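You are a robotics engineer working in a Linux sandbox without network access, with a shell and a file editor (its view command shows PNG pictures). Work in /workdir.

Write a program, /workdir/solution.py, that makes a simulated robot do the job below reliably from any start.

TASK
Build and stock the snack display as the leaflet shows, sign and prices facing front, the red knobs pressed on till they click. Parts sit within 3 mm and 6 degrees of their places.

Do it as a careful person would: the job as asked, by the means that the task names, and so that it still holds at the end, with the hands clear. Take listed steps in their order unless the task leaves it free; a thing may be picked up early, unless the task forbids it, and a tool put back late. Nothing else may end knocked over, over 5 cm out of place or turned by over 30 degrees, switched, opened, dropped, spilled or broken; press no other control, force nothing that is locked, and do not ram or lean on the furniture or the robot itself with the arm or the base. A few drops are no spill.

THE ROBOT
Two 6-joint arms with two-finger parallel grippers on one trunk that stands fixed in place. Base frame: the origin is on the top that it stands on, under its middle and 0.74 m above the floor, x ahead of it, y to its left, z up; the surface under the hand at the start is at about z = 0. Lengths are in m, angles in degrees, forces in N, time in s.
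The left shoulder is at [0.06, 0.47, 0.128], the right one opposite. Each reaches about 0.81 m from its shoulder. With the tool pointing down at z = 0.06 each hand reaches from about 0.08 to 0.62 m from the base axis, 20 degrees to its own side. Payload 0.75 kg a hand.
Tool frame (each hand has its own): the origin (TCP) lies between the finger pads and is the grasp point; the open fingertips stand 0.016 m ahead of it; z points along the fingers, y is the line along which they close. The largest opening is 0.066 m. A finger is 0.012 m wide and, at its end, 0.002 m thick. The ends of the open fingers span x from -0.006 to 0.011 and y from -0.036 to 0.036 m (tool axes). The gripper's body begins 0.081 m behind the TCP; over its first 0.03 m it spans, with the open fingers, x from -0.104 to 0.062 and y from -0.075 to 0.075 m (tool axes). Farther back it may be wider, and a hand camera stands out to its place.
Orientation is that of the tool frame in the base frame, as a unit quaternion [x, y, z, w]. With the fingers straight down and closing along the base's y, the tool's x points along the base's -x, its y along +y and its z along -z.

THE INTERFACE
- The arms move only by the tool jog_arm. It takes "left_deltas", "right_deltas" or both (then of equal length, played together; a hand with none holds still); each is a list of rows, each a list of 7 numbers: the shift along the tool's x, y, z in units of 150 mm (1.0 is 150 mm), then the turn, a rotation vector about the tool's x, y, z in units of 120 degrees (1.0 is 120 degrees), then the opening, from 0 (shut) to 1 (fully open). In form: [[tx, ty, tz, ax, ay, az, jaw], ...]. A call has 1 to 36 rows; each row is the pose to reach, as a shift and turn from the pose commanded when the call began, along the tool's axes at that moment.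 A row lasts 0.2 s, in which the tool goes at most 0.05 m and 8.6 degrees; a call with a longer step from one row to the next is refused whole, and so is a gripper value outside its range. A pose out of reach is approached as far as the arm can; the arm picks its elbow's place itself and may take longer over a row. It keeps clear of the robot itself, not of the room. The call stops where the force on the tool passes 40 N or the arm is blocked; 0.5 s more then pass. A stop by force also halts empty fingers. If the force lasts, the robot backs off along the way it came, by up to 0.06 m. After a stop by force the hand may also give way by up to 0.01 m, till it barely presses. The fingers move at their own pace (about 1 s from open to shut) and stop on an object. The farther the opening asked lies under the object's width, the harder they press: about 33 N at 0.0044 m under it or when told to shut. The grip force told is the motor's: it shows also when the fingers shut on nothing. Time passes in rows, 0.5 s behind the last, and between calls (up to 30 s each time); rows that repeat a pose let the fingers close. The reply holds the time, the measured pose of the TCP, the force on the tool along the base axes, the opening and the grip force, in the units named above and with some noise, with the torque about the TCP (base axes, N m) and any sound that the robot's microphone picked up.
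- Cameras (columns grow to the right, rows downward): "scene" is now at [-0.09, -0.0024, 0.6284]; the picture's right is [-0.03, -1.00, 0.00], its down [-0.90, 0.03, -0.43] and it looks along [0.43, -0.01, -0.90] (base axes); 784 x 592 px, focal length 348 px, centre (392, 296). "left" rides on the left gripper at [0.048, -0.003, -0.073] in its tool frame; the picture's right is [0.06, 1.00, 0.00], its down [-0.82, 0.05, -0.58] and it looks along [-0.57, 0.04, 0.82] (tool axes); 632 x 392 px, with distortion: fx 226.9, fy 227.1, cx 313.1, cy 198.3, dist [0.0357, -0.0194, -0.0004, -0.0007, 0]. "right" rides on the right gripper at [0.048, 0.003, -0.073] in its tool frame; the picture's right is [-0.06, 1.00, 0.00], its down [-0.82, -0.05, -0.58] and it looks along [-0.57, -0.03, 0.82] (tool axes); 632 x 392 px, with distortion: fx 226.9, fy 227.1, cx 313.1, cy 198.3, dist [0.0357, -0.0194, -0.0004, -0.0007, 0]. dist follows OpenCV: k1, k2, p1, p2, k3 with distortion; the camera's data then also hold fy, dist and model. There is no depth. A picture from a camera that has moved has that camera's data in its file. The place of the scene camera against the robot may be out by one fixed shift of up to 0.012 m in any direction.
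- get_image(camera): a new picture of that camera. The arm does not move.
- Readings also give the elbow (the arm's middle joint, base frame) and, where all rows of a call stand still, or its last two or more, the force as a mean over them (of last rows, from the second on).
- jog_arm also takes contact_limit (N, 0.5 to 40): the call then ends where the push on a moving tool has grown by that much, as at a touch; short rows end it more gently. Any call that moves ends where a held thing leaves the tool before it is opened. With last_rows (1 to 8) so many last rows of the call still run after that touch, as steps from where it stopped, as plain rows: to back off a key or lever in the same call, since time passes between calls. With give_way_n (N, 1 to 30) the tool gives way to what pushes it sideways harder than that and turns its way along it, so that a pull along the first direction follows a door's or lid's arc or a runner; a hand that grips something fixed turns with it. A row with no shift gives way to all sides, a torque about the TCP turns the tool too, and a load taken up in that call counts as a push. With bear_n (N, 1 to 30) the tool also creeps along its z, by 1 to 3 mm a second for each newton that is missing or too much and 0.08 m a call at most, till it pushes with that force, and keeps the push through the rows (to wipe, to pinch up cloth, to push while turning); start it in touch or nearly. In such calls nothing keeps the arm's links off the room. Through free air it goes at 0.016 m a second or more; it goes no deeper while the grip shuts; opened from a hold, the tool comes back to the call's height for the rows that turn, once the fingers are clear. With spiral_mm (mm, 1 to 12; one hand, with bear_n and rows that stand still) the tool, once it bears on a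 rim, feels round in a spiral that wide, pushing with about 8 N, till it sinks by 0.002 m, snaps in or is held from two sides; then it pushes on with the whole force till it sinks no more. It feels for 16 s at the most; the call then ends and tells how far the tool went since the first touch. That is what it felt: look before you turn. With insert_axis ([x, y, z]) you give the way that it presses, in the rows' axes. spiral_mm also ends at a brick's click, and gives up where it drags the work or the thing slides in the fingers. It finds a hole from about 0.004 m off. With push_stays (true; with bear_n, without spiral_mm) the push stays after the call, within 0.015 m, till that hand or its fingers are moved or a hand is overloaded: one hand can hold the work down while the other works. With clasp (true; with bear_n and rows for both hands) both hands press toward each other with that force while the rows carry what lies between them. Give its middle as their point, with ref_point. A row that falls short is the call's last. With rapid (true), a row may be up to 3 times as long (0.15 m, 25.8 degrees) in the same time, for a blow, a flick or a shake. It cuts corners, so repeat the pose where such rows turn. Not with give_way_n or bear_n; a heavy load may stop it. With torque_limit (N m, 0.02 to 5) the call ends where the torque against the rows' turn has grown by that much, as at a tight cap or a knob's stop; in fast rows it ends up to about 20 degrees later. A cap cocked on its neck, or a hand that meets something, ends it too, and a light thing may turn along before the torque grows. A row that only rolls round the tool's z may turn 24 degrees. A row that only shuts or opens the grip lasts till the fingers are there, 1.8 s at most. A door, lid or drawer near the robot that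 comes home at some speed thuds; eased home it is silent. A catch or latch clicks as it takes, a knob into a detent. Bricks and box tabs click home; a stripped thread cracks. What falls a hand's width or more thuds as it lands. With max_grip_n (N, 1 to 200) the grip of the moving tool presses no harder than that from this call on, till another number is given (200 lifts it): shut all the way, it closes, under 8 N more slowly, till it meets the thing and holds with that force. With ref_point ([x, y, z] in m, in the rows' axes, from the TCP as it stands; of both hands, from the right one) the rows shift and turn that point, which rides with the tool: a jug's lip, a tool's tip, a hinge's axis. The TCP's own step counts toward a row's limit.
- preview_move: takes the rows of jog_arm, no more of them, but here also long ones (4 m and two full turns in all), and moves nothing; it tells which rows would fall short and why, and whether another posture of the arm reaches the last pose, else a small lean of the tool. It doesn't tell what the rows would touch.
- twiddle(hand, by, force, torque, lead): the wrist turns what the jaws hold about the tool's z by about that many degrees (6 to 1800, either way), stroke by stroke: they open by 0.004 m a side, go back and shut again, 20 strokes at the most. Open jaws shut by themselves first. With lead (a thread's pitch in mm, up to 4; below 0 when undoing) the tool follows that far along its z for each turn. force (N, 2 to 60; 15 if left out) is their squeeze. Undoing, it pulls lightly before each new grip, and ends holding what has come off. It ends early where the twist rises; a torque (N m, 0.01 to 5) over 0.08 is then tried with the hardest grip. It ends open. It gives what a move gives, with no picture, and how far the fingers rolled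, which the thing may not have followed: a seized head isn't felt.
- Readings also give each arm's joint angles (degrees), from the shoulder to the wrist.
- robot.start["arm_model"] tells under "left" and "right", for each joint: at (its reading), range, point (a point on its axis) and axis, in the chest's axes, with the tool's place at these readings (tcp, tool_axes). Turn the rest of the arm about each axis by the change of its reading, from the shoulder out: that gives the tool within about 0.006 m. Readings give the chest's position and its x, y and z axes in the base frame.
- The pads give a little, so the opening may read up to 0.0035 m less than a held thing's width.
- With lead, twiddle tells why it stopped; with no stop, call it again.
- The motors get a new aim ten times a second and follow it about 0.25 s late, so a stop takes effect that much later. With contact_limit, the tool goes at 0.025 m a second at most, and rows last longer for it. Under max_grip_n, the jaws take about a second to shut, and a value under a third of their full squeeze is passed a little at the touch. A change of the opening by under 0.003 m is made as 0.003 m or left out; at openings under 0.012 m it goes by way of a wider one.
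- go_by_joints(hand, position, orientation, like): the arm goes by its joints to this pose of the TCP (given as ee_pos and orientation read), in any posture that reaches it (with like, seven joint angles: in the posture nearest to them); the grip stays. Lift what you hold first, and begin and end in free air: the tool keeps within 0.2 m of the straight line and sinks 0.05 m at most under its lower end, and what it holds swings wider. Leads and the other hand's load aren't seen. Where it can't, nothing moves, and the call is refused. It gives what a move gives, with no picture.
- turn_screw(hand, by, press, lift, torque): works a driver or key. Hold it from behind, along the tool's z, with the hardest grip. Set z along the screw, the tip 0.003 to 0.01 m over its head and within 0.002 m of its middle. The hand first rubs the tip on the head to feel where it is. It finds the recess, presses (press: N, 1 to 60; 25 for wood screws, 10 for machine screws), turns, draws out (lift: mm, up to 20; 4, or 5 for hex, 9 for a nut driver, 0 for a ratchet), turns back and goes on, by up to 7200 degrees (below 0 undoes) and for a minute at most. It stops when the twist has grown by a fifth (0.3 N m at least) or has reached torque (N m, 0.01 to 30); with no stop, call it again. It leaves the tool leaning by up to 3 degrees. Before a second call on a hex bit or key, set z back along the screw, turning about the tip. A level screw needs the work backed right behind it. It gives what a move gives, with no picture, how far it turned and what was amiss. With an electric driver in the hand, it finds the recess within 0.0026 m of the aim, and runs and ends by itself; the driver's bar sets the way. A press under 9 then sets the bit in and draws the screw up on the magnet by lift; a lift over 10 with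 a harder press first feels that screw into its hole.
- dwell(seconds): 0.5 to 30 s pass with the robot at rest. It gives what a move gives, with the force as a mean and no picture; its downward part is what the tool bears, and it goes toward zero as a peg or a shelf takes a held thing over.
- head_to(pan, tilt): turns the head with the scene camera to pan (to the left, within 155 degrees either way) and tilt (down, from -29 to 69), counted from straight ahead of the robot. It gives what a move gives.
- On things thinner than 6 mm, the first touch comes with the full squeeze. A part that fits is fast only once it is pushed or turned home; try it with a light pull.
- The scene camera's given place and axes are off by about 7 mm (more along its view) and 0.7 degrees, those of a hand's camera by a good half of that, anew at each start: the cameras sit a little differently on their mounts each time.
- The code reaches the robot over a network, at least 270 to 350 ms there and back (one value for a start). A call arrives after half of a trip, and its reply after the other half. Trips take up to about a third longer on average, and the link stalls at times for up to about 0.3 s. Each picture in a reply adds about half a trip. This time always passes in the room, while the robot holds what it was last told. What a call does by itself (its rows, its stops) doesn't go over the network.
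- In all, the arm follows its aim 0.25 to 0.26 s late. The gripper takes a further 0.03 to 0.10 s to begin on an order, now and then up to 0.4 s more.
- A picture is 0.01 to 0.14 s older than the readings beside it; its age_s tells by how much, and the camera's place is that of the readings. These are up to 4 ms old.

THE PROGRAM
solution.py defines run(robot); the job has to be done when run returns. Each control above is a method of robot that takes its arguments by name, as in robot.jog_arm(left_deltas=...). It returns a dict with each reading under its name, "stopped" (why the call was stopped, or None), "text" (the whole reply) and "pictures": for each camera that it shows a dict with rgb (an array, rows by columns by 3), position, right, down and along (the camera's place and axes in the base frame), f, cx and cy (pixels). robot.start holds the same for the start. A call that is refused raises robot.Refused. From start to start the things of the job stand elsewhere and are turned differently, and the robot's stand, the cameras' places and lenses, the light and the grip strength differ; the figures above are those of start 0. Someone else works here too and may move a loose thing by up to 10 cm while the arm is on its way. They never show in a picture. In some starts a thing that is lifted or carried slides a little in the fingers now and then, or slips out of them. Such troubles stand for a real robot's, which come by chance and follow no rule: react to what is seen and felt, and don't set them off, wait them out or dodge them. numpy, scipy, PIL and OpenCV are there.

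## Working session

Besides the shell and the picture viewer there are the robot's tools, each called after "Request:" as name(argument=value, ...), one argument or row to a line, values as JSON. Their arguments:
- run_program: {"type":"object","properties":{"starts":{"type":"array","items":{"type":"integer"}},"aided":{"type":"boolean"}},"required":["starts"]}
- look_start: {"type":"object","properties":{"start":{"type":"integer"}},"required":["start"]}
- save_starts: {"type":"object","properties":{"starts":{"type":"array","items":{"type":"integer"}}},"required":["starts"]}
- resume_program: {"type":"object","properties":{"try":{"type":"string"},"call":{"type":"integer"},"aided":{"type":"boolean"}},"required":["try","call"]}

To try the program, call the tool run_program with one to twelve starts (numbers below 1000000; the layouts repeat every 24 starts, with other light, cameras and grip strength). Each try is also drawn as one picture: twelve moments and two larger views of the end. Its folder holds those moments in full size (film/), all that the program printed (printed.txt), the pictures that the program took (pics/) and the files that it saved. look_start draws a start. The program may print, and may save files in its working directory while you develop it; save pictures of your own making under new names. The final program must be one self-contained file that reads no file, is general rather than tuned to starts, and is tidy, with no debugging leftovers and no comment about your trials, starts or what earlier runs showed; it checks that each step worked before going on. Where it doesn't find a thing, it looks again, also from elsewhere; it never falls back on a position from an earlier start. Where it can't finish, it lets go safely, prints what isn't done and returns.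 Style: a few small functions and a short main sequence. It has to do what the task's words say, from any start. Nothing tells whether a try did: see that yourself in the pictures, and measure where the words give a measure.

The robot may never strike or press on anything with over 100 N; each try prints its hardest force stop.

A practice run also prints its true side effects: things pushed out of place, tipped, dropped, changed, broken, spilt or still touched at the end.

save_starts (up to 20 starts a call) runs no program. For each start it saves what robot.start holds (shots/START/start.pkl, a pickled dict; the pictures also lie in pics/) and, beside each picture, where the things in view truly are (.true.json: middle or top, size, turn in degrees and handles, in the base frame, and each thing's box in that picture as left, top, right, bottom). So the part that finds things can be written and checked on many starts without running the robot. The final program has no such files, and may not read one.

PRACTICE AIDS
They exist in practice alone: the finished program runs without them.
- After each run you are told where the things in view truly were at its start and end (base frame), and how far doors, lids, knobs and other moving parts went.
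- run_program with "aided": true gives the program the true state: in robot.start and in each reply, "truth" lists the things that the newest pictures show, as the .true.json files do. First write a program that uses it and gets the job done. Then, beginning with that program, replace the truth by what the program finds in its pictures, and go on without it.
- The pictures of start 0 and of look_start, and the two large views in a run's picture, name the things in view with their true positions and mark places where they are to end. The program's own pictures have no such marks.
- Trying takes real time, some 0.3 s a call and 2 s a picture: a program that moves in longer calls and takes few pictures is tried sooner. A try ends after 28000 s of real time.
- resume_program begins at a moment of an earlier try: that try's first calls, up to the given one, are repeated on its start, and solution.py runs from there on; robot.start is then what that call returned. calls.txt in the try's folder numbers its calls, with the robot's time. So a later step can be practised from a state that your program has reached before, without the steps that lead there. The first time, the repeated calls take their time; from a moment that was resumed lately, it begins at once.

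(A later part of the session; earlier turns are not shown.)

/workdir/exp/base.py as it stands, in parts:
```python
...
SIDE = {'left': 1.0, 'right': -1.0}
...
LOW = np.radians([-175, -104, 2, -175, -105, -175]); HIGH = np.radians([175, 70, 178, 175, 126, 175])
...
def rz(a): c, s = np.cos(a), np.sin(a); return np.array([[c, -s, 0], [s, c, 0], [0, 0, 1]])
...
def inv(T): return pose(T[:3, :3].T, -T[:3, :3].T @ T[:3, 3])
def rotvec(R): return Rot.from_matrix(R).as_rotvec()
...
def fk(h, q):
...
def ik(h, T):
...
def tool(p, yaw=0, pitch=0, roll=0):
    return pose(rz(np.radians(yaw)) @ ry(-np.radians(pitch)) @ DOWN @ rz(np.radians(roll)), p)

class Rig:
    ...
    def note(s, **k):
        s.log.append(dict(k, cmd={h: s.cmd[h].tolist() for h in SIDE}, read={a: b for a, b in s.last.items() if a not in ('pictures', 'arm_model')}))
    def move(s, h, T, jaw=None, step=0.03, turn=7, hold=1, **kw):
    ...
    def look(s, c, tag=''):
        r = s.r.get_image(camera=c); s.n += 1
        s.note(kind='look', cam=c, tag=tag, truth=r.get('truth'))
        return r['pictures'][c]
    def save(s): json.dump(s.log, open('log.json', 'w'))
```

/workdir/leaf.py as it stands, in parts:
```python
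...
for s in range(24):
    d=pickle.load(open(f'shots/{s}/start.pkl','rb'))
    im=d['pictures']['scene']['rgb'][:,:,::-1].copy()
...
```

View /workdir/v/a.jpg

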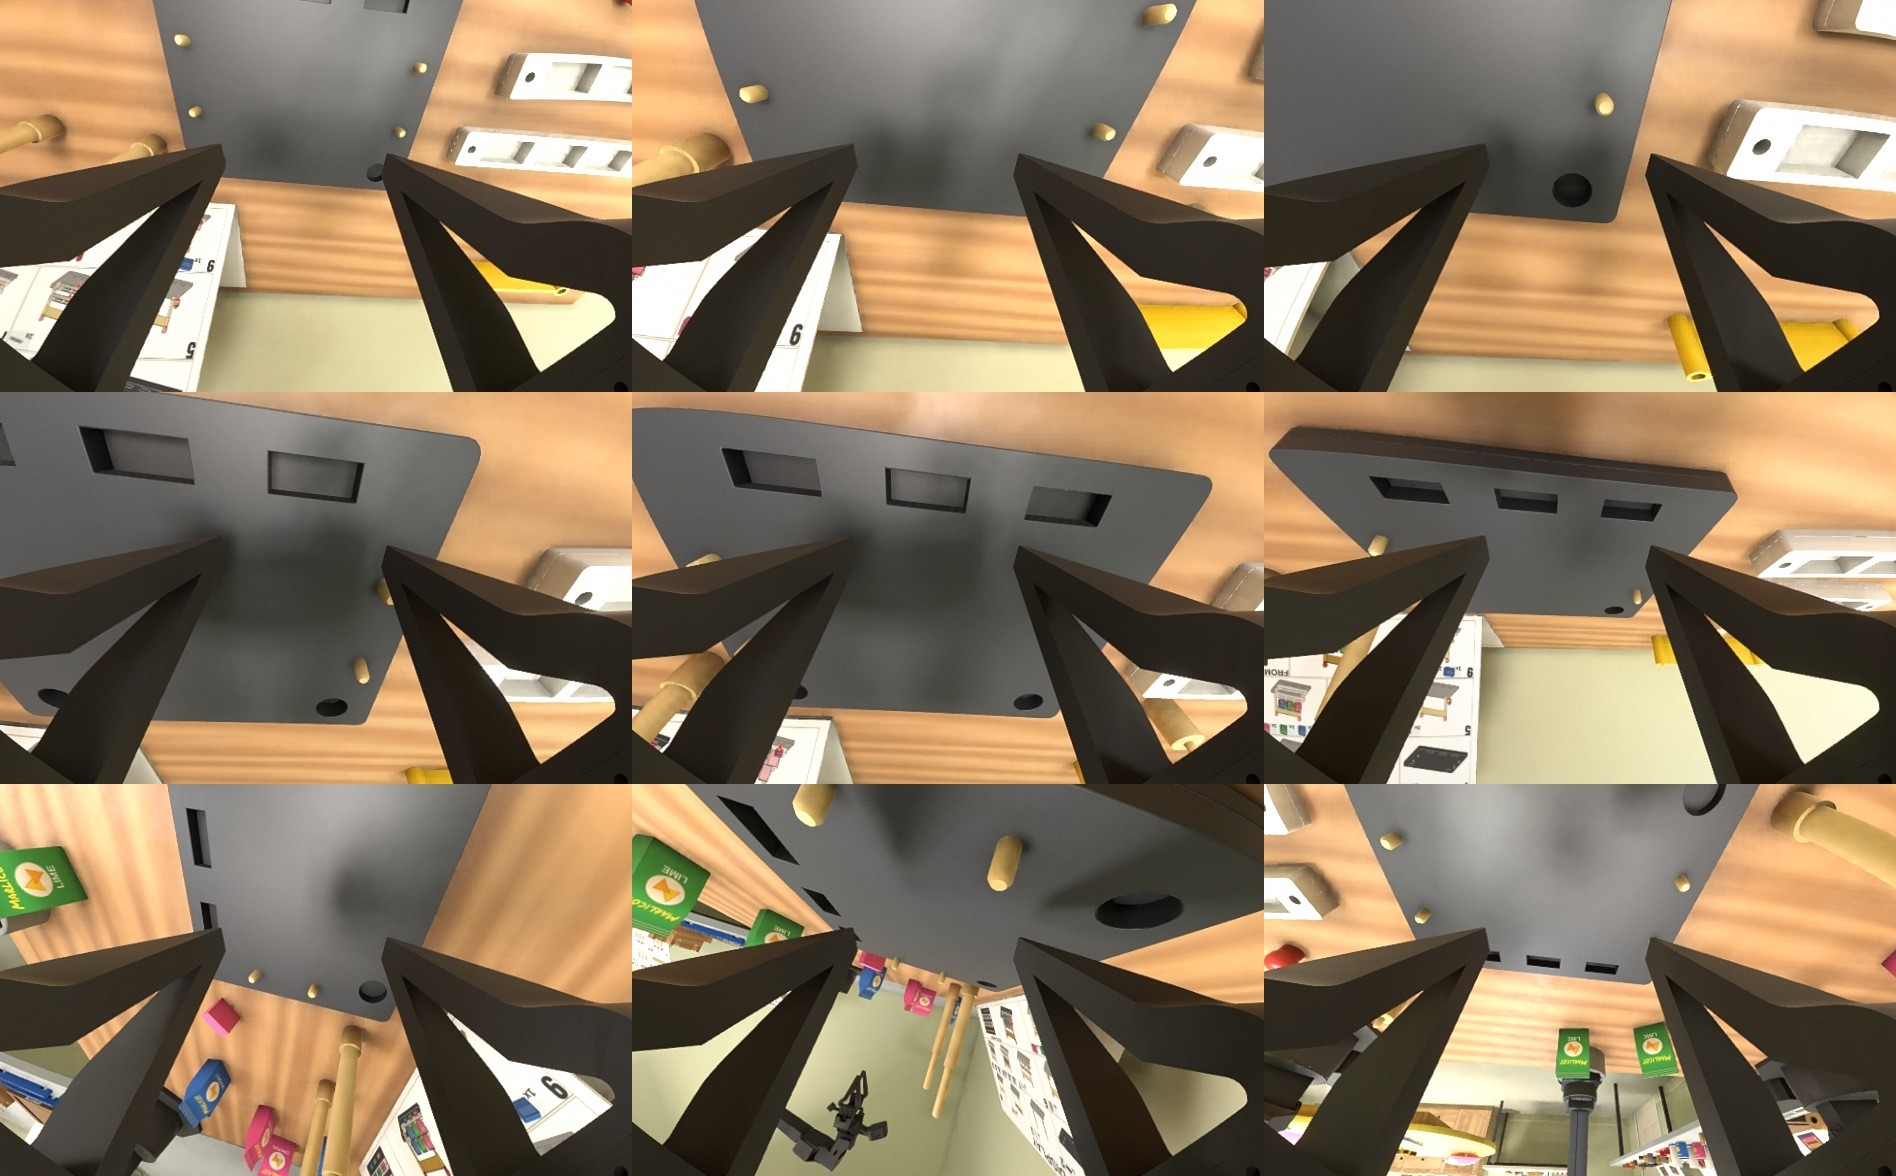

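```bash
cd /workdir; python3 - <<'EOF'
import sys; sys.path.insert(0,'exp')
from base import *
np.set_printoptions(suppress=True,linewidth=200)
L=json.load(open('runs/005_start9/log.json'))
M=[e for e in L if e['kind']=='move' and e['hand']=='left']
std=set(M[0]['read'])
for i,e in enumerate(M):
    ex={k:v for k,v in e['read'].items() if k not in std}
    if ex: print(i,ex)
print(M[10]['read']['text'])
for e in M[45:62]:
    r=e['read']; print(r['time'], np.delete(r['left_joint angles'],2), r['left_ee_pos'], r['left_ft_torque'])
EOF
```

```text
1 {'left_mean force': [-4.62, 6.17, -3.23], 'right_mean force': [2.76, 0.56, 1.36]}
2 {'left_mean force': [1.14, -1.69, 1.89], 'right_mean force': [2.4, 0.09, 1.32]}
3 {'left_mean force': [-0.06, 0.25, 1.63], 'right_mean force': [2.21, 0.49, 1.15]}
4 {'left_mean force': [4.4, -4.88, -0.22], 'right_mean force': [1.88, 0.44, 1.15]}
5 {'left_mean force': [-3.9, 2.97, -0.18], 'right_mean force': [1.81, 0.13, 0.75]}
6 {'left_mean force': [3.54, -4.41, -0.67], 'right_mean force': [1.42, 0.05, 0.3]}
7 {'left_mean force': [-3.0, 5.17, -0.4], 'right_mean force': [1.45, 0.04, 0.56]}
8 {'left_mean force': [-6.06, 6.42, -2.18], 'right_mean force': [1.58, 0.28, 0.18]}
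9 {'left_mean force': [1.93, -5.96, -0.23], 'right_mean force': [1.05, 0.04, 0.59]}
10 {'left hand out of reach, approached as far as the arm can': "row 2 (row 2: the arm would meet the robot's body; short by 0.022 m and 6.0 degrees)"}
11 {'left hand out of reach, approached as far as the arm can': 'row 9 (row 9: the arm is stretched; short by 0.008 m and 2.0 degrees)'}
12 {'left_mean force': [2.72, -4.11, 0.41], 'right_mean force': [0.94, 0.26, 0.04]}
13 {'left_mean force': [5.46, -4.3, -0.61], 'right_mean force': [1.05, 0.14, 0.07]}
14 {'left_mean force': [4.91, -2.49, -1.94], 'right_mean force': [0.52, 0.13, 0.25]}
15 {'left_mean force': [-4.75, 5.66, -1.8], 'right_mean force': [0.68, -0.04, 0.18]}
16 {'left_mean force': [1.5, -1.55, -0.77], 'right_mean force': [0.57, 0.19, 0.07]}
17 {'left_mean force': [-2.86, 3.57, -0.84], 'right_mean force': [0.59, 0.24, 0.36]}
18 {'left_mean force': [2.7, -3.05, 0.63], 'right_mean force': [0.25, -0.14, 0.06]}
19 {'left_mean force': [-2.54, 3.11, -0.85], 'right_mean force': [0.67, 0.01, 0.17]}
20 {'left_mean force': [2.29, -2.81, -1.07], 'right_mean force': [0.59, 0.15, -0.06]}
21 {'left_mean force': [-2.01, 2.27, -2.1], 'right_mean force': [0.14, -0.16, 0.06]}
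22 {'left_mean force': [6.11, -6.53, 1.54], 'right_mean force': [0.1, 0.03, 0.09]}
27 {'left hand out of reach, approached as far as the arm can': 'row 1 (row 1: the arm is stretched; short by 0.003 m and 0.0 degrees)'}
time: 32.5
left_ee_pos: [0.2447, 0.0904, 0.0988]
left_orientation: [0.0, 0.972, 0.009, 0.237]
left_contact_force: [1.6, -5.8, -0.9]
left_ft_torque: [0.12, 0.07, 0.03]
left_width: 0.0659
left_finger_force: 0.0
left_joint angles: [76.4, 12.9, 0.0, 103.1, -30.8, 62.0, 90.6]
left_elbow: [0.0891, 0.3491, 0.4071]
left hand out of reach, approached as far as the arm can: row 2 (row 2: the arm would meet the robot's body; short by 0.022 m and 6.0 degrees)
right_ee_pos: [0.2499, -0.451, 0.2974]
right_orientation: [0.001, 1.0, 0.007, -0.001]
right_contact_force: [0.7, -0.3, 0.7]
right_ft_torque: [-0.02, -0.03, 0.02]
right_width: 0.0659
right_finger_force: 0.1
right_joint angles: [4.9, -30.0, 0.0, 104.6, 0.8, 105.4, 5.1]
right_elbow: [-0.0379, -0.478, 0.418]
left joints allow a turn about the tool's z of: [260.0, -80.0]
chest position: [0.0001, -0.0001, 0.1279]
chest axes: [[1.0, 0.0, 0.0], [0.0, 1.0, 0.0], [0.0, 0.0, 1.0]]
head pan, tilt: [3.6, 58.4]
105.8 [ 49.1  48.9  28.2   9.2 109.3  53.4] [0.3877, 0.0462, 0.151] [0.04, 0.08, 0.01]
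107.1 [ 48.9  49.   28.9   9.2 109.   53.3] [0.3884, 0.0476, 0.1467] [0.05, 0.09, 0.0]
108.4 [ 48.8  49.1  31.4   9.2 107.8  52.9] [0.388, 0.0494, 0.1335] [0.06, 0.08, -0.01]
109.7 [ 48.8  48.7  32.4   9.1 107.4  52.8] [0.3872, 0.0505, 0.1328] [0.05, 0.07, 0.01]
111.0 [ 48.6  47.9  33.8   9.1 106.9  52.5] [0.3878, 0.053, 0.1334] [0.02, 0.09, -0.01]
112.4 [ 48.4  47.1  35.1   9.  106.3  52.3] [0.388, 0.0553, 0.134] [0.06, 0.09, -0.01]
113.6 [ 48.2  46.5  36.3   9.  105.7  52. ] [0.3882, 0.0574, 0.1338] [0.06, 0.09, 0.0]
114.9 [ 48.2  46.   37.1   9.  105.4  51.9] [0.3877, 0.0581, 0.1339] [0.07, 0.07, 0.01]
116.2 [ 48.2  46.   37.2   9.  105.4  51.9] [0.3876, 0.0584, 0.1343] [-0.12, -0.03, 0.02]
117.4 [ 48.2  45.9  36.3   9.  105.8  52. ] [0.3881, 0.0581, 0.1391] [-0.08, -0.05, 0.01]
118.7 [ 48.3  45.8  34.8   9.  106.4  52.3] [0.3885, 0.056, 0.1471] [-0.05, -0.06, 0.04]
120.0 [ 48.4  45.8  33.6   9.  107.   52.5] [0.3887, 0.0547, 0.1534] [-0.03, -0.05, 0.01]
121.3 [ 48.5  46.8  31.5   9.  108.   52.7] [0.3895, 0.0527, 0.1542] [-0.04, -0.1, -0.01]
122.5 [ 48.7  47.2  30.8   9.  108.3  53. ] [0.389, 0.051, 0.1541] [-0.07, -0.05, -0.01]
123.8 [ 48.9  47.9  29.7   9.  108.7  53.3] [0.3882, 0.0487, 0.1533] [-0.01, -0.12, -0.01]
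125.2 [ 49.   49.   27.3   9.1 109.8  53.6] [0.3887, 0.0468, 0.1544] [-0.06, -0.09, 0.02]
126.4 [ 49.1  50.1  25.4   9.1 110.6  53.9] [0.3892, 0.0445, 0.1539] [0.1, 0.06, 0.0]
```

```bash
cd /workdir
cat > exp/e2.py <<'EOF'
def run(robot):
    g = Rig(robot)
    truth = {}
    for t in robot.start['truth']: truth.setdefault(t['name'], []).append(t)
    P = np.array(truth['display plinth'][0]['centre'])
    def reach(h, T):
        q = ik(h, T)
        return q is not None and q[2] > np.radians(35) and np.all(q > LOW + 0.08) and np.all(q < HIGH - 0.08)
    def up(h):
        T = g.cmd[h].copy(); T[2, 3] = 0.27
        while not reach(h, T): T[:2, 3] += 0.02 * (np.array([0.06, 0.47 * SIDE[h]]) - T[:2, 3])
        g.move(h, T)
    for h in SIDE:
        up(h); g.move(h, tool([0.25, 0.45 * SIDE[h], 0.28]))
    robot.head_to(pan=0, tilt=58); g.look('scene')
    def views(h, c, L, tag):
        first = True
        for (d, z, yaw, pitch) in L:
            T = tool([c[0] - d * np.cos(np.radians(yaw)), c[1] - d * np.sin(np.radians(yaw)), z], yaw, pitch)
            if not reach(h, T): print('skip', h, tag, d, z, yaw, pitch); continue
            if first:
                U = T.copy(); U[2, 3] = 0.27
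                while not reach(h, U): U[:2, 3] += 0.02 * (np.array([0.06, 0.47 * SIDE[h]]) - U[:2, 3])
                g.move(h, U, step=0.045, turn=8); first = False
            g.move(h, T, hold=2, step=0.04, turn=8); g.look(h, tag)
        up(h)
    if abs(P[0] - 0.277) < 0.003:
        views('left', P, [(0.0,0.2,0,0),(0.03,0.14,0,0),(0,0.2,-45,0),(0,0.2,-90,0),(0.05,0.12,-90,0),(0.1,0.12,-90,25),(0.12,0.1,-70,40),(0,0.2,-135,-10),(0,0.2,-180,-10),(0,0.2,-90,-20),(0,0.2,0,-20),(0,0.2,45,0)], 'plinth')
        c = truth['bag shelf'][1]['centre']
        views('left', c, [(0.0,0.13,0,0),(0.0,0.07,0,0),(0.06,0.06,0,20),(0.06,0.07,-90,0),(-0.06,0.06,-90,0)], 'shelf')
        c = truth['header sign'][0]['centre']
        views('left', c, [(0.0,0.14,-23,0),(0.0,0.09,-23,0),(0.07,0.09,-23,30),(-0.07,0.09,-113,0),(0.1,0.1,-113,0)], 'header')
        c = truth['riser'][1]['centre'] if truth['riser'][1]['centre'][1] > truth['riser'][0]['centre'][1] else truth['riser'][0]['centre']
        views('left', c, [(0.0,0.12,-60,0),(0.0,0.085,-60,0),(0.03,0.08,-60,30),(0.04,0.07,-60,45)], 'riser')
        g.move('left', tool([0.25, 0.45, 0.28]))
    else:
        views('right', P, [(0.0,0.2,0,0),(0.03,0.14,0,0),(0,0.2,45,0),(0,0.2,90,0),(0.05,0.12,90,0),(0.1,0.14,90,25),(0,0.2,135,-10),(0,0.2,180,-10),(0,0.2,90,-20),(0,0.2,0,-20),(0,0.2,-45,0)], 'plinth')
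        c = truth['pink mini bag'][0]['centre']; y = truth['pink mini bag'][0]['yaw']
        views('right', c, [(0.0,0.15,(y+90)%180-60+60,0),(0.03,0.11,(y+90)%180,0),(0.03,0.11,(y+90)%180,0),(0.03,0.11,(y+180)%180,0)], 'bag')
        g.move('right', tool([0.25, -0.45, 0.28]))
        h = 'left'
        T0 = tool([0.33, 0.14, 0.27]); g.move(h, T0); T0 = tool([0.33, 0.14, 0.14]); g.move(h, T0); q0 = ik(h, T0)
        for j, st in ((1, 0.5), (2, 0.5), (0, 0.2), (4, 0.4)):
            for k in [6, 5, 4, 3, 2, 1, 0, -1, -2, -1, 0, 1, 2, 3, 4, 0]:
                q = q0.copy(); q[j] += np.radians(st * k); g.move(h, fk(h, q)); g.log[-1]['exp'] = ('sweep', j, k)
        for k in range(4):
            g.move(h, tool(T0[:3, 3] + np.array([[0,0,.03],[0,0,-.03],[.02,-.03,0],[-.02,.03,0]][k])))
            g.move(h, T0); g.log[-1]['exp'] = ('plain', k)
            rows = []
            for a in [2.4, -2.0, 1.7, -1.4, 1.2, -1.0, 0.8, -0.6, 0.4, 0]:
                D = inv(T0) @ fk(h, q0 + np.radians(a * np.array([0.3, 1, -1, 0.3, 0.5, 0.3])))
                rows += [list(D[:3, 3] / 0.15) + list(np.degrees(rotvec(D[:3, :3])) / 120) + [1.0]]
            try:
                g.last = robot.jog_arm(left_deltas=rows); g.note(kind='move', hand=h, exp=('dither', k))
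            except robot.Refused as e: print(e)
    g.save()
EOF
cat exp/base.py exp/e2.py > solution.py
```

```text
(no output)
```

Request:
run_program(
  starts=[5,2],
  aided=true,
)

```text
start 5: the program ran to its end; ended at 102 s after 67 calls; force stops 0; side effects: none; picture: runs/006_start5/film.png
truly, at the start (base frame, m): display plinth middle [0.277, 0.057, 0.018], turned -80.0 degrees; riser middle [0.081, 0.29, 0.027], turned 139.0 degrees; bag shelf middle [0.227, 0.367, 0.012], turned -91.0 degrees; pink mini bag middle [0.345, -0.39, 0.04], turned -135.0 degrees; green mini bag middle [0.23, -0.303, 0.04], turned 80.0 degrees; blue mini bag middle [0.374, -0.278, 0.04], turned 176.0 degrees; sign mast middle [0.308, -0.127, 0.104], turned -108.0 degrees; riser middle [0.029, 0.115, 0.027], turned 176.0 degrees; bag shelf middle [0.326, 0.402, 0.012], turned -88.0 degrees; pink mini bag middle [0.135, -0.177, 0.04], turned -105.0 degrees; green mini bag middle [0.023, -0.25, 0.04], turned -93.0 degrees; blue mini bag middle [0.272, -0.403, 0.04], turned 55.0 degrees; sign mast middle [0.318, -0.177, 0.104], turned -111.0 degrees; header sign middle [0.477, 0.261, 0.028], turned -113.0 degrees; pink price tag middle [0.094, 0.037, 0.016], turned -33.0 degrees; green price tag middle [0.193, -0.184, 0.016], turned -84.0 degrees
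truly, at the end (base frame, m): display plinth middle [0.228, 0.1, 0.018], turned -81.0 degrees; riser middle [0.081, 0.29, 0.027], turned 139.0 degrees; bag shelf middle [0.227, 0.367, 0.012], turned -91.0 degrees; pink mini bag middle [0.345, -0.39, 0.04], turned -135.0 degrees; green mini bag middle [0.23, -0.303, 0.04], turned 80.0 degrees; blue mini bag middle [0.374, -0.278, 0.04], turned 176.0 degrees; sign mast middle [0.308, -0.127, 0.104], turned -108.0 degrees; riser middle [0.029, 0.115, 0.027], turned 176.0 degrees; bag shelf middle [0.326, 0.402, 0.012], turned -88.0 degrees; pink mini bag middle [0.135, -0.177, 0.04], turned -105.0 degrees; green mini bag middle [0.023, -0.25, 0.04], turned -93.0 degrees; blue mini bag middle [0.272, -0.403, 0.04], turned 55.0 degrees; sign mast middle [0.318, -0.177, 0.104], turned -111.0 degrees; header sign middle [0.477, 0.261, 0.028], turned -113.0 degrees; pink price tag middle [0.094, 0.037, 0.016], turned -33.0 degrees; green price tag middle [0.193, -0.184, 0.016], turned -84.0 degrees

start 2: the program ran to its end; ended at 157 s after 110 calls; force stops 0; side effects: none; picture: runs/006_start2/film.png
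truly, at the start (base frame, m): display plinth middle [0.269, -0.06, 0.018], turned -4.0 degrees; riser middle [0.243, 0.206, 0.027], turned -19.0 degrees; bag shelf middle [0.322, 0.232, 0.012], turned -90.0 degrees; pink mini bag middle [0.501, -0.072, 0.04], turned -100.0 degrees; green mini bag middle [0.336, -0.376, 0.04], turned 175.0 degrees; blue mini bag middle [0.528, 0.019, 0.04], turned -53.0 degrees; sign mast middle [0.443, -0.209, 0.104], turned -111.0 degrees; riser middle [0.389, 0.097, 0.027], turned 178.0 degrees; bag shelf middle [0.404, 0.259, 0.012], turned -91.0 degrees; pink mini bag middle [0.136, -0.246, 0.04], turned 104.0 degrees; green mini bag middle [0.472, -0.438, 0.04], turned -145.0 degrees; blue mini bag middle [0.212, -0.494, 0.04], turned 85.0 degrees; sign mast middle [0.484, -0.281, 0.104], turned -79.0 degrees; header sign middle [0.526, 0.34, 0.028], turned 48.0 degrees; pink price tag middle [0.362, -0.234, 0.016], turned 151.0 degrees; green price tag middle [0.436, -0.259, 0.016], turned -77.0 degrees
truly, at the end (base frame, m): display plinth middle [0.269, -0.06, 0.018], turned -4.0 degrees; riser middle [0.243, 0.206, 0.027], turned -19.0 degrees; bag shelf middle [0.322, 0.232, 0.012], turned -90.0 degrees; pink mini bag middle [0.501, -0.072, 0.04], turned -100.0 degrees; green mini bag middle [0.336, -0.376, 0.04], turned 175.0 degrees; blue mini bag middle [0.528, 0.019, 0.04], turned -53.0 degrees; sign mast middle [0.443, -0.209, 0.104], turned -111.0 degrees; riser middle [0.389, 0.097, 0.027], turned 178.0 degrees; bag shelf middle [0.404, 0.259, 0.012], turned -91.0 degrees; pink mini bag middle [0.136, -0.246, 0.04], turned 104.0 degrees; green mini bag middle [0.472, -0.438, 0.04], turned -145.0 degrees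; blue mini bag middle [0.212, -0.494, 0.04], turned 85.0 degrees; sign mast middle [0.484, -0.281, 0.104], turned -79.0 degrees; header sign middle [0.526, 0.34, 0.028], turned 48.0 degrees; pink price tag middle [0.362, -0.234, 0.016], turned 151.0 degrees; green price tag middle [0.436, -0.259, 0.016], turned -77.0 degrees
skip right bag 0.0 0.15 170.0 0
skip right bag 0.03 0.11 170.0 0
skip right bag 0.03 0.11 170.0 0
skip right bag 0.03 0.11 80.0 0
```

```bash
cd /workdir/runs; ls -l --time-style=full-iso */printed.txt */log.json */solution.py | cut -c25-; cat 00[67]*/printed.txt
```

```text
  11386 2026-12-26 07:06:09.739929018 +0000 004_start9/printed.txt
   1473 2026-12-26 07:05:49.524363426 +0000 004_start9/solution.py
 248913 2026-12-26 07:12:23.782561206 +0000 005_start9/log.json
      0 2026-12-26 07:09:13.813687916 +0000 005_start9/printed.txt
   4248 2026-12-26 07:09:13.284929725 +0000 005_start9/solution.py
 517500 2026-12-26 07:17:07.542548463 +0000 006_start2/log.json
    130 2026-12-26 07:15:18.258553371 +0000 006_start2/printed.txt
   6831 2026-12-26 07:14:24.220790491 +0000 006_start2/solution.py
 361376 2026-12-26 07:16:28.226550228 +0000 006_start5/log.json
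      0 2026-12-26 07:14:25.664920113 +0000 006_start5/printed.txt
   6831 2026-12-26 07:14:25.148621107 +0000 006_start5/solution.py
skip right bag 0.0 0.15 170.0 0
skip right bag 0.03 0.11 170.0 0
skip right bag 0.03 0.11 170.0 0
skip right bag 0.03 0.11 80.0 0
```

```bash
cd /workdir; python3 - <<'EOF'
import sys; sys.path.insert(0,'exp')
from base import *
import cv2, glob
np.set_printoptions(suppress=True,linewidth=200)
L=json.load(open('runs/006_start5/log.json'))
for e in L:
    if e['kind']=='look':
        print(e['tag'], e['read']['time'], e['read']['left_ee_pos'], [(t['centre'],t['yaw']) for t in e['truth'] if 'plinth' in t['name']])
    for k,v in e['read'].items():
        if 'reach' in k and e['kind']=='move': print('   ',k,v)
F=sorted(glob.glob('runs/006_start5/pics/*_left.png'))[1:]
ims=[cv2.imread(f) for f in F]; print(len(F))
sel=[13,14,15,18,19,20,21,23,25]
cv2.imwrite('/workdir/v/a.jpg',np.vstack([np.hstack([ims[j] for j in sel[i:i+3]]) for i in (0,3,6)]),[1,93])
L=json.load(open('runs/006_start2/log.json'))
q0=np.degrees(ik('left',tool([0.33,0.14,0.14]))); print(q0)
for e in L:
    if 'exp' in e:
        r=e['read']; C=np.array(e['cmd']['left']); q=np.delete(r['left_joint angles'],2)
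        if e['exp'][0]=='sweep':
            j=e['exp'][1]; print(j, round(np.degrees(ik('left',C))[j]-q0[j],1), round(q[j]-q0[j],1), end=' | ' if e['exp'][2]!=6 else ' \n')
        else: print(e['exp'], (q-q0).round(1), ((r['left_ee_pos']-C[:3,3])*1000).round(1))
EOF
```

```text
 8.5 [0.253, 0.4514, 0.2771] [([0.277, 0.057, 0.018], -80.0)]
plinth 14.7 [0.2802, 0.0552, 0.1883] [([0.277, 0.057, 0.018], -80.0)]
plinth 16.8 [0.2492, 0.0566, 0.1295] [([0.277, 0.057, 0.018], -80.0)]
plinth 19.6 [0.2739, 0.0577, 0.1973] [([0.277, 0.057, 0.018], -80.0)]
plinth 22.5 [0.2757, 0.0576, 0.2015] [([0.277, 0.057, 0.018], -80.0)]
plinth 24.7 [0.2783, 0.1049, 0.113] [([0.277, 0.057, 0.018], -80.0)]
plinth 27.1 [0.2775, 0.1562, 0.1157] [([0.277, 0.057, 0.018], -80.0)]
plinth 29.6 [0.2374, 0.169, 0.0978] [([0.228, 0.1, 0.018], -81.0)]
plinth 33.4 [0.2761, 0.0595, 0.2035] [([0.228, 0.1, 0.018], -81.0)]
plinth 36.2 [0.2774, 0.0542, 0.1899] [([0.228, 0.1, 0.018], -81.0)]
plinth 40.3 [0.2766, 0.057, 0.2034] [([0.228, 0.1, 0.018], -81.0)]
plinth 44.3 [0.2774, 0.0547, 0.1879] [([0.228, 0.1, 0.018], -81.0)]
plinth 47.4 [0.2789, 0.0559, 0.1893] [([0.228, 0.1, 0.018], -81.0)]
shelf 54.0 [0.3257, 0.3998, 0.136] [([0.228, 0.1, 0.018], -81.0)]
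shelf 56.0 [0.3262, 0.3996, 0.0763] [([0.228, 0.1, 0.018], -81.0)]
shelf 58.2 [0.2665, 0.401, 0.0597] [([0.228, 0.1, 0.018], -81.0)]
shelf 62.3 [0.3235, 0.4586, 0.0695] [([0.228, 0.1, 0.018], -81.0)]
shelf 64.7 [0.3214, 0.3443, 0.0615] [([0.228, 0.1, 0.018], -81.0)]
header 72.6 [0.4775, 0.2609, 0.1355] [([0.228, 0.1, 0.018], -81.0)]
header 74.6 [0.4791, 0.26, 0.0955] [([0.228, 0.1, 0.018], -81.0)]
header 77.0 [0.4118, 0.2872, 0.0846] [([0.228, 0.1, 0.018], -81.0)]
header 81.1 [0.4494, 0.198, 0.0935] [([0.228, 0.1, 0.018], -81.0)]
header 83.7 [0.5122, 0.3512, 0.0875] [([0.228, 0.1, 0.018], -81.0)]
    left hand out of reach, approached as far as the arm can row 10 (row 10: the arm would meet the robot's body; short by 0.023 m and 3.0 degrees)
riser 91.1 [0.105, 0.293, 0.1245] [([0.228, 0.1, 0.018], -81.0)]
riser 93.0 [0.1052, 0.2909, 0.0903] [([0.228, 0.1, 0.018], -81.0)]
    left hand out of reach, approached as far as the arm can row 1 (row 1: the arm would meet the robot's body; short by 0.006 m and 6.0 degrees)
riser 94.4 [0.1053, 0.2937, 0.0854] [([0.228, 0.1, 0.018], -81.0)]
    left hand out of reach, approached as far as the arm can row 1 (row 1: the arm would meet the robot's body; short by 0.007 m and 8.0 degrees)
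riser 95.8 [0.1052, 0.294, 0.0854] [([0.228, 0.1, 0.018], -81.0)]
    left hand out of reach, approached as far as the arm can row 10 (row 10: joint 5 at its end (1 is at the shoulder); short by 0.011 m and 4.0 degrees)
26
[50.71059314 14.50019124 87.74350518 -0.         77.75630358 50.71059314]
1 3.0 2.0 
1 2.5 2.1 | 1 2.0 2.1 | 1 1.5 2.1 | 1 1.0 2.0 | 1 0.5 1.6 | 1 -0.0 1.1 | 1 -0.5 0.8 | 1 -1.0 0.1 | 1 -0.5 -0.0 | 1 -0.0 -0.0 | 1 0.5 -0.0 | 1 1.0 -0.0 | 1 1.5 0.4 | 1 2.0 0.8 | 1 -0.0 0.8 | 2 3.0 3.1 
2 2.5 3.1 | 2 2.0 2.9 | 2 1.5 2.2 | 2 1.0 1.8 | 2 0.5 1.1 | 2 0.0 0.6 | 2 -0.5 -0.0 | 2 -1.0 -0.7 | 2 -0.5 -0.7 | 2 0.0 -0.1 | 2 0.5 0.4 | 2 1.0 1.0 | 2 1.5 1.2 | 2 2.0 1.7 | 2 0.0 0.5 | 0 1.2 1.1 
0 1.0 1.1 | 0 0.8 1.1 | 0 0.6 0.8 | 0 0.4 0.7 | 0 0.2 0.3 | 0 -0.0 0.2 | 0 -0.2 -0.0 | 0 -0.4 -0.3 | 0 -0.2 -0.3 | 0 -0.0 -0.3 | 0 0.2 -0.1 | 0 0.4 0.1 | 0 0.6 0.3 | 0 0.8 0.7 | 0 -0.0 0.2 | 4 2.4 1.8 
4 2.0 1.9 | 4 1.6 1.9 | 4 1.2 1.6 | 4 0.8 1.4 | 4 0.4 0.7 | 4 -0.0 0.4 | 4 -0.4 0.1 | 4 -0.8 -0.6 | 4 -0.4 -0.7 | 4 -0.0 -0.6 | 4 0.4 0.0 | 4 0.8 0.6 | 4 1.2 1.1 | 4 1.6 1.1 | 4 -0.0 0.2 | ['plain', 0] [-0.  -0.  -0.4  0.3  0.3 -0.3] [-0.3 -0.9  2.8]
['dither', 0] [ 0.1  0.3  0.2  0.3 -0.1 -0.2] [-2.  -0.5 -2.9]
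['plain', 1] [ 0.1  0.3  0.7  0.3 -0.3 -0.2] [-2.2  0.9 -5. ]
['dither', 1] [-0.   0.4  0.3  0.3 -0.1 -0.2] [-1.5  0.7 -4.5]
['plain', 2] [ 0.3  1.2 -0.2  0.2  0.   0.1] [-1.8 -2.  -7.3]
['dither', 2] [-0.   0.6 -0.   0.4 -0.1 -0.3] [-0.9 -0.5 -3.8]
['plain', 3] [-0.  -1.1  0.7  0.3 -0.3 -0.2] [-2.6  1.4  5.2]
['dither', 3] [-0.1  0.2  0.2  0.3 -0.1 -0.3] [-0.7  0.3 -1.6]
```

View /workdir/v/a.jpg

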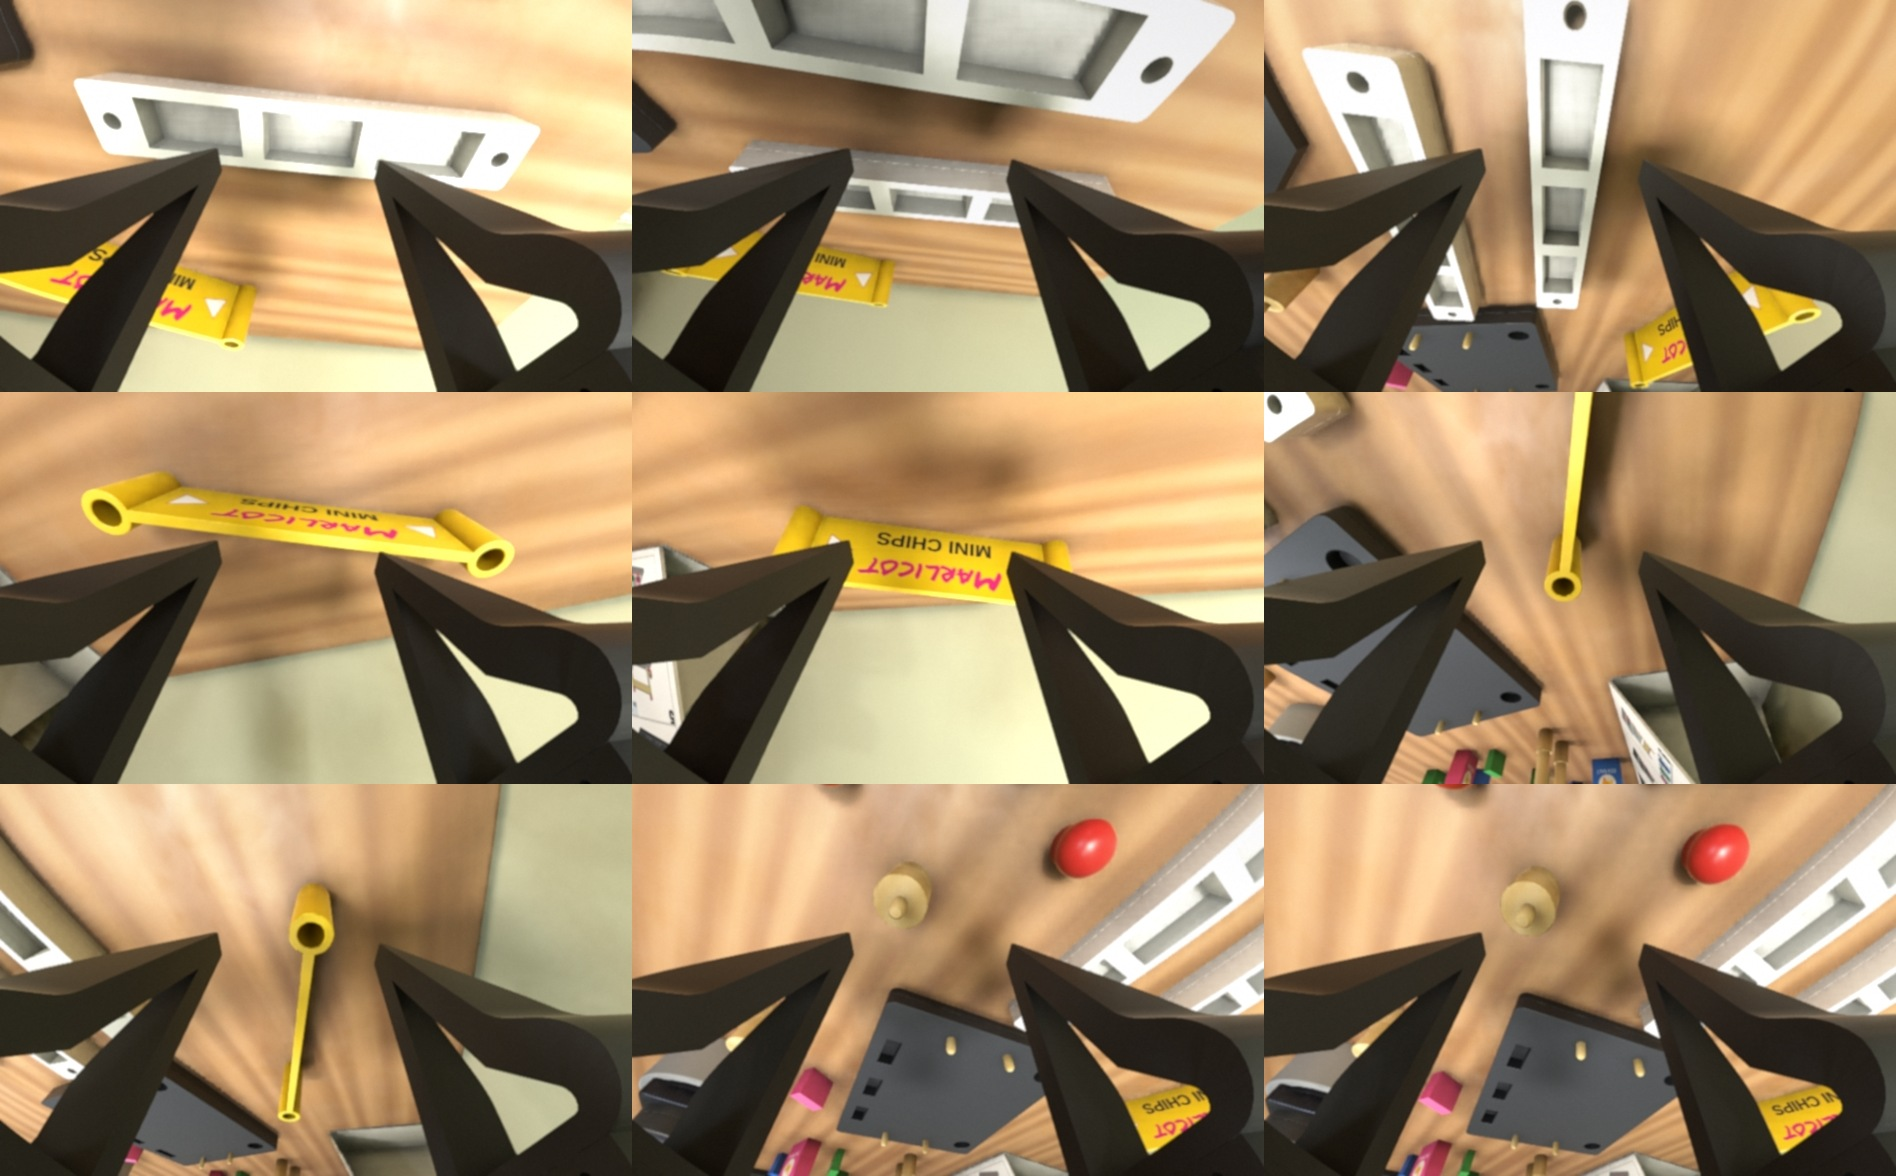

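```bash
cd /workdir
python3 - <<'EOF'
import sys; sys.path.insert(0,'exp')
from base import *
import cv2, glob, pickle
out=[]
for s,c,yaw in ((9,(0.359,0.072),-91),(1,(0.39,0.008),-89)):
    p=pickle.load(open(f'shots/{s}/start.pkl','rb'))['pictures']['scene']
    xs,ys=np.meshgrid(np.arange(-150,150,1/3)/1000,-np.arange(-125,125,1/3)/1000)
    W=np.stack([xs,ys,0*xs+0.02],-1)@rz(np.radians(yaw)).T+[c[0],c[1],0]-p['position']
    z=W@p['along']; u=p['cx']+p['f']*(W@p['right'])/z; v=p['cy']+p['f']*(W@p['down'])/z
    im=cv2.remap(p['rgb'][:,:,::-1],u.astype('f4'),v.astype('f4'),cv2.INTER_CUBIC)
    im=(255*(im/255.)**0.6).astype('u1')
    for k in range(-140,150,20):
        cv2.line(im,(450+3*k,0),(450+3*k,12),(0,0,0)); cv2.putText(im,str(k),(440+3*k,24),0,0.35,(0,0,0))
        cv2.line(im,(0,375-3*k),(12,375-3*k),(0,0,0)); cv2.putText(im,str(k),(14,378-3*k),0,0.35,(0,0,0))
    out.append(im)
cv2.imwrite('v/a.jpg',np.hstack(out)[:, :1000])
EOF
```

```text
(no output)
```

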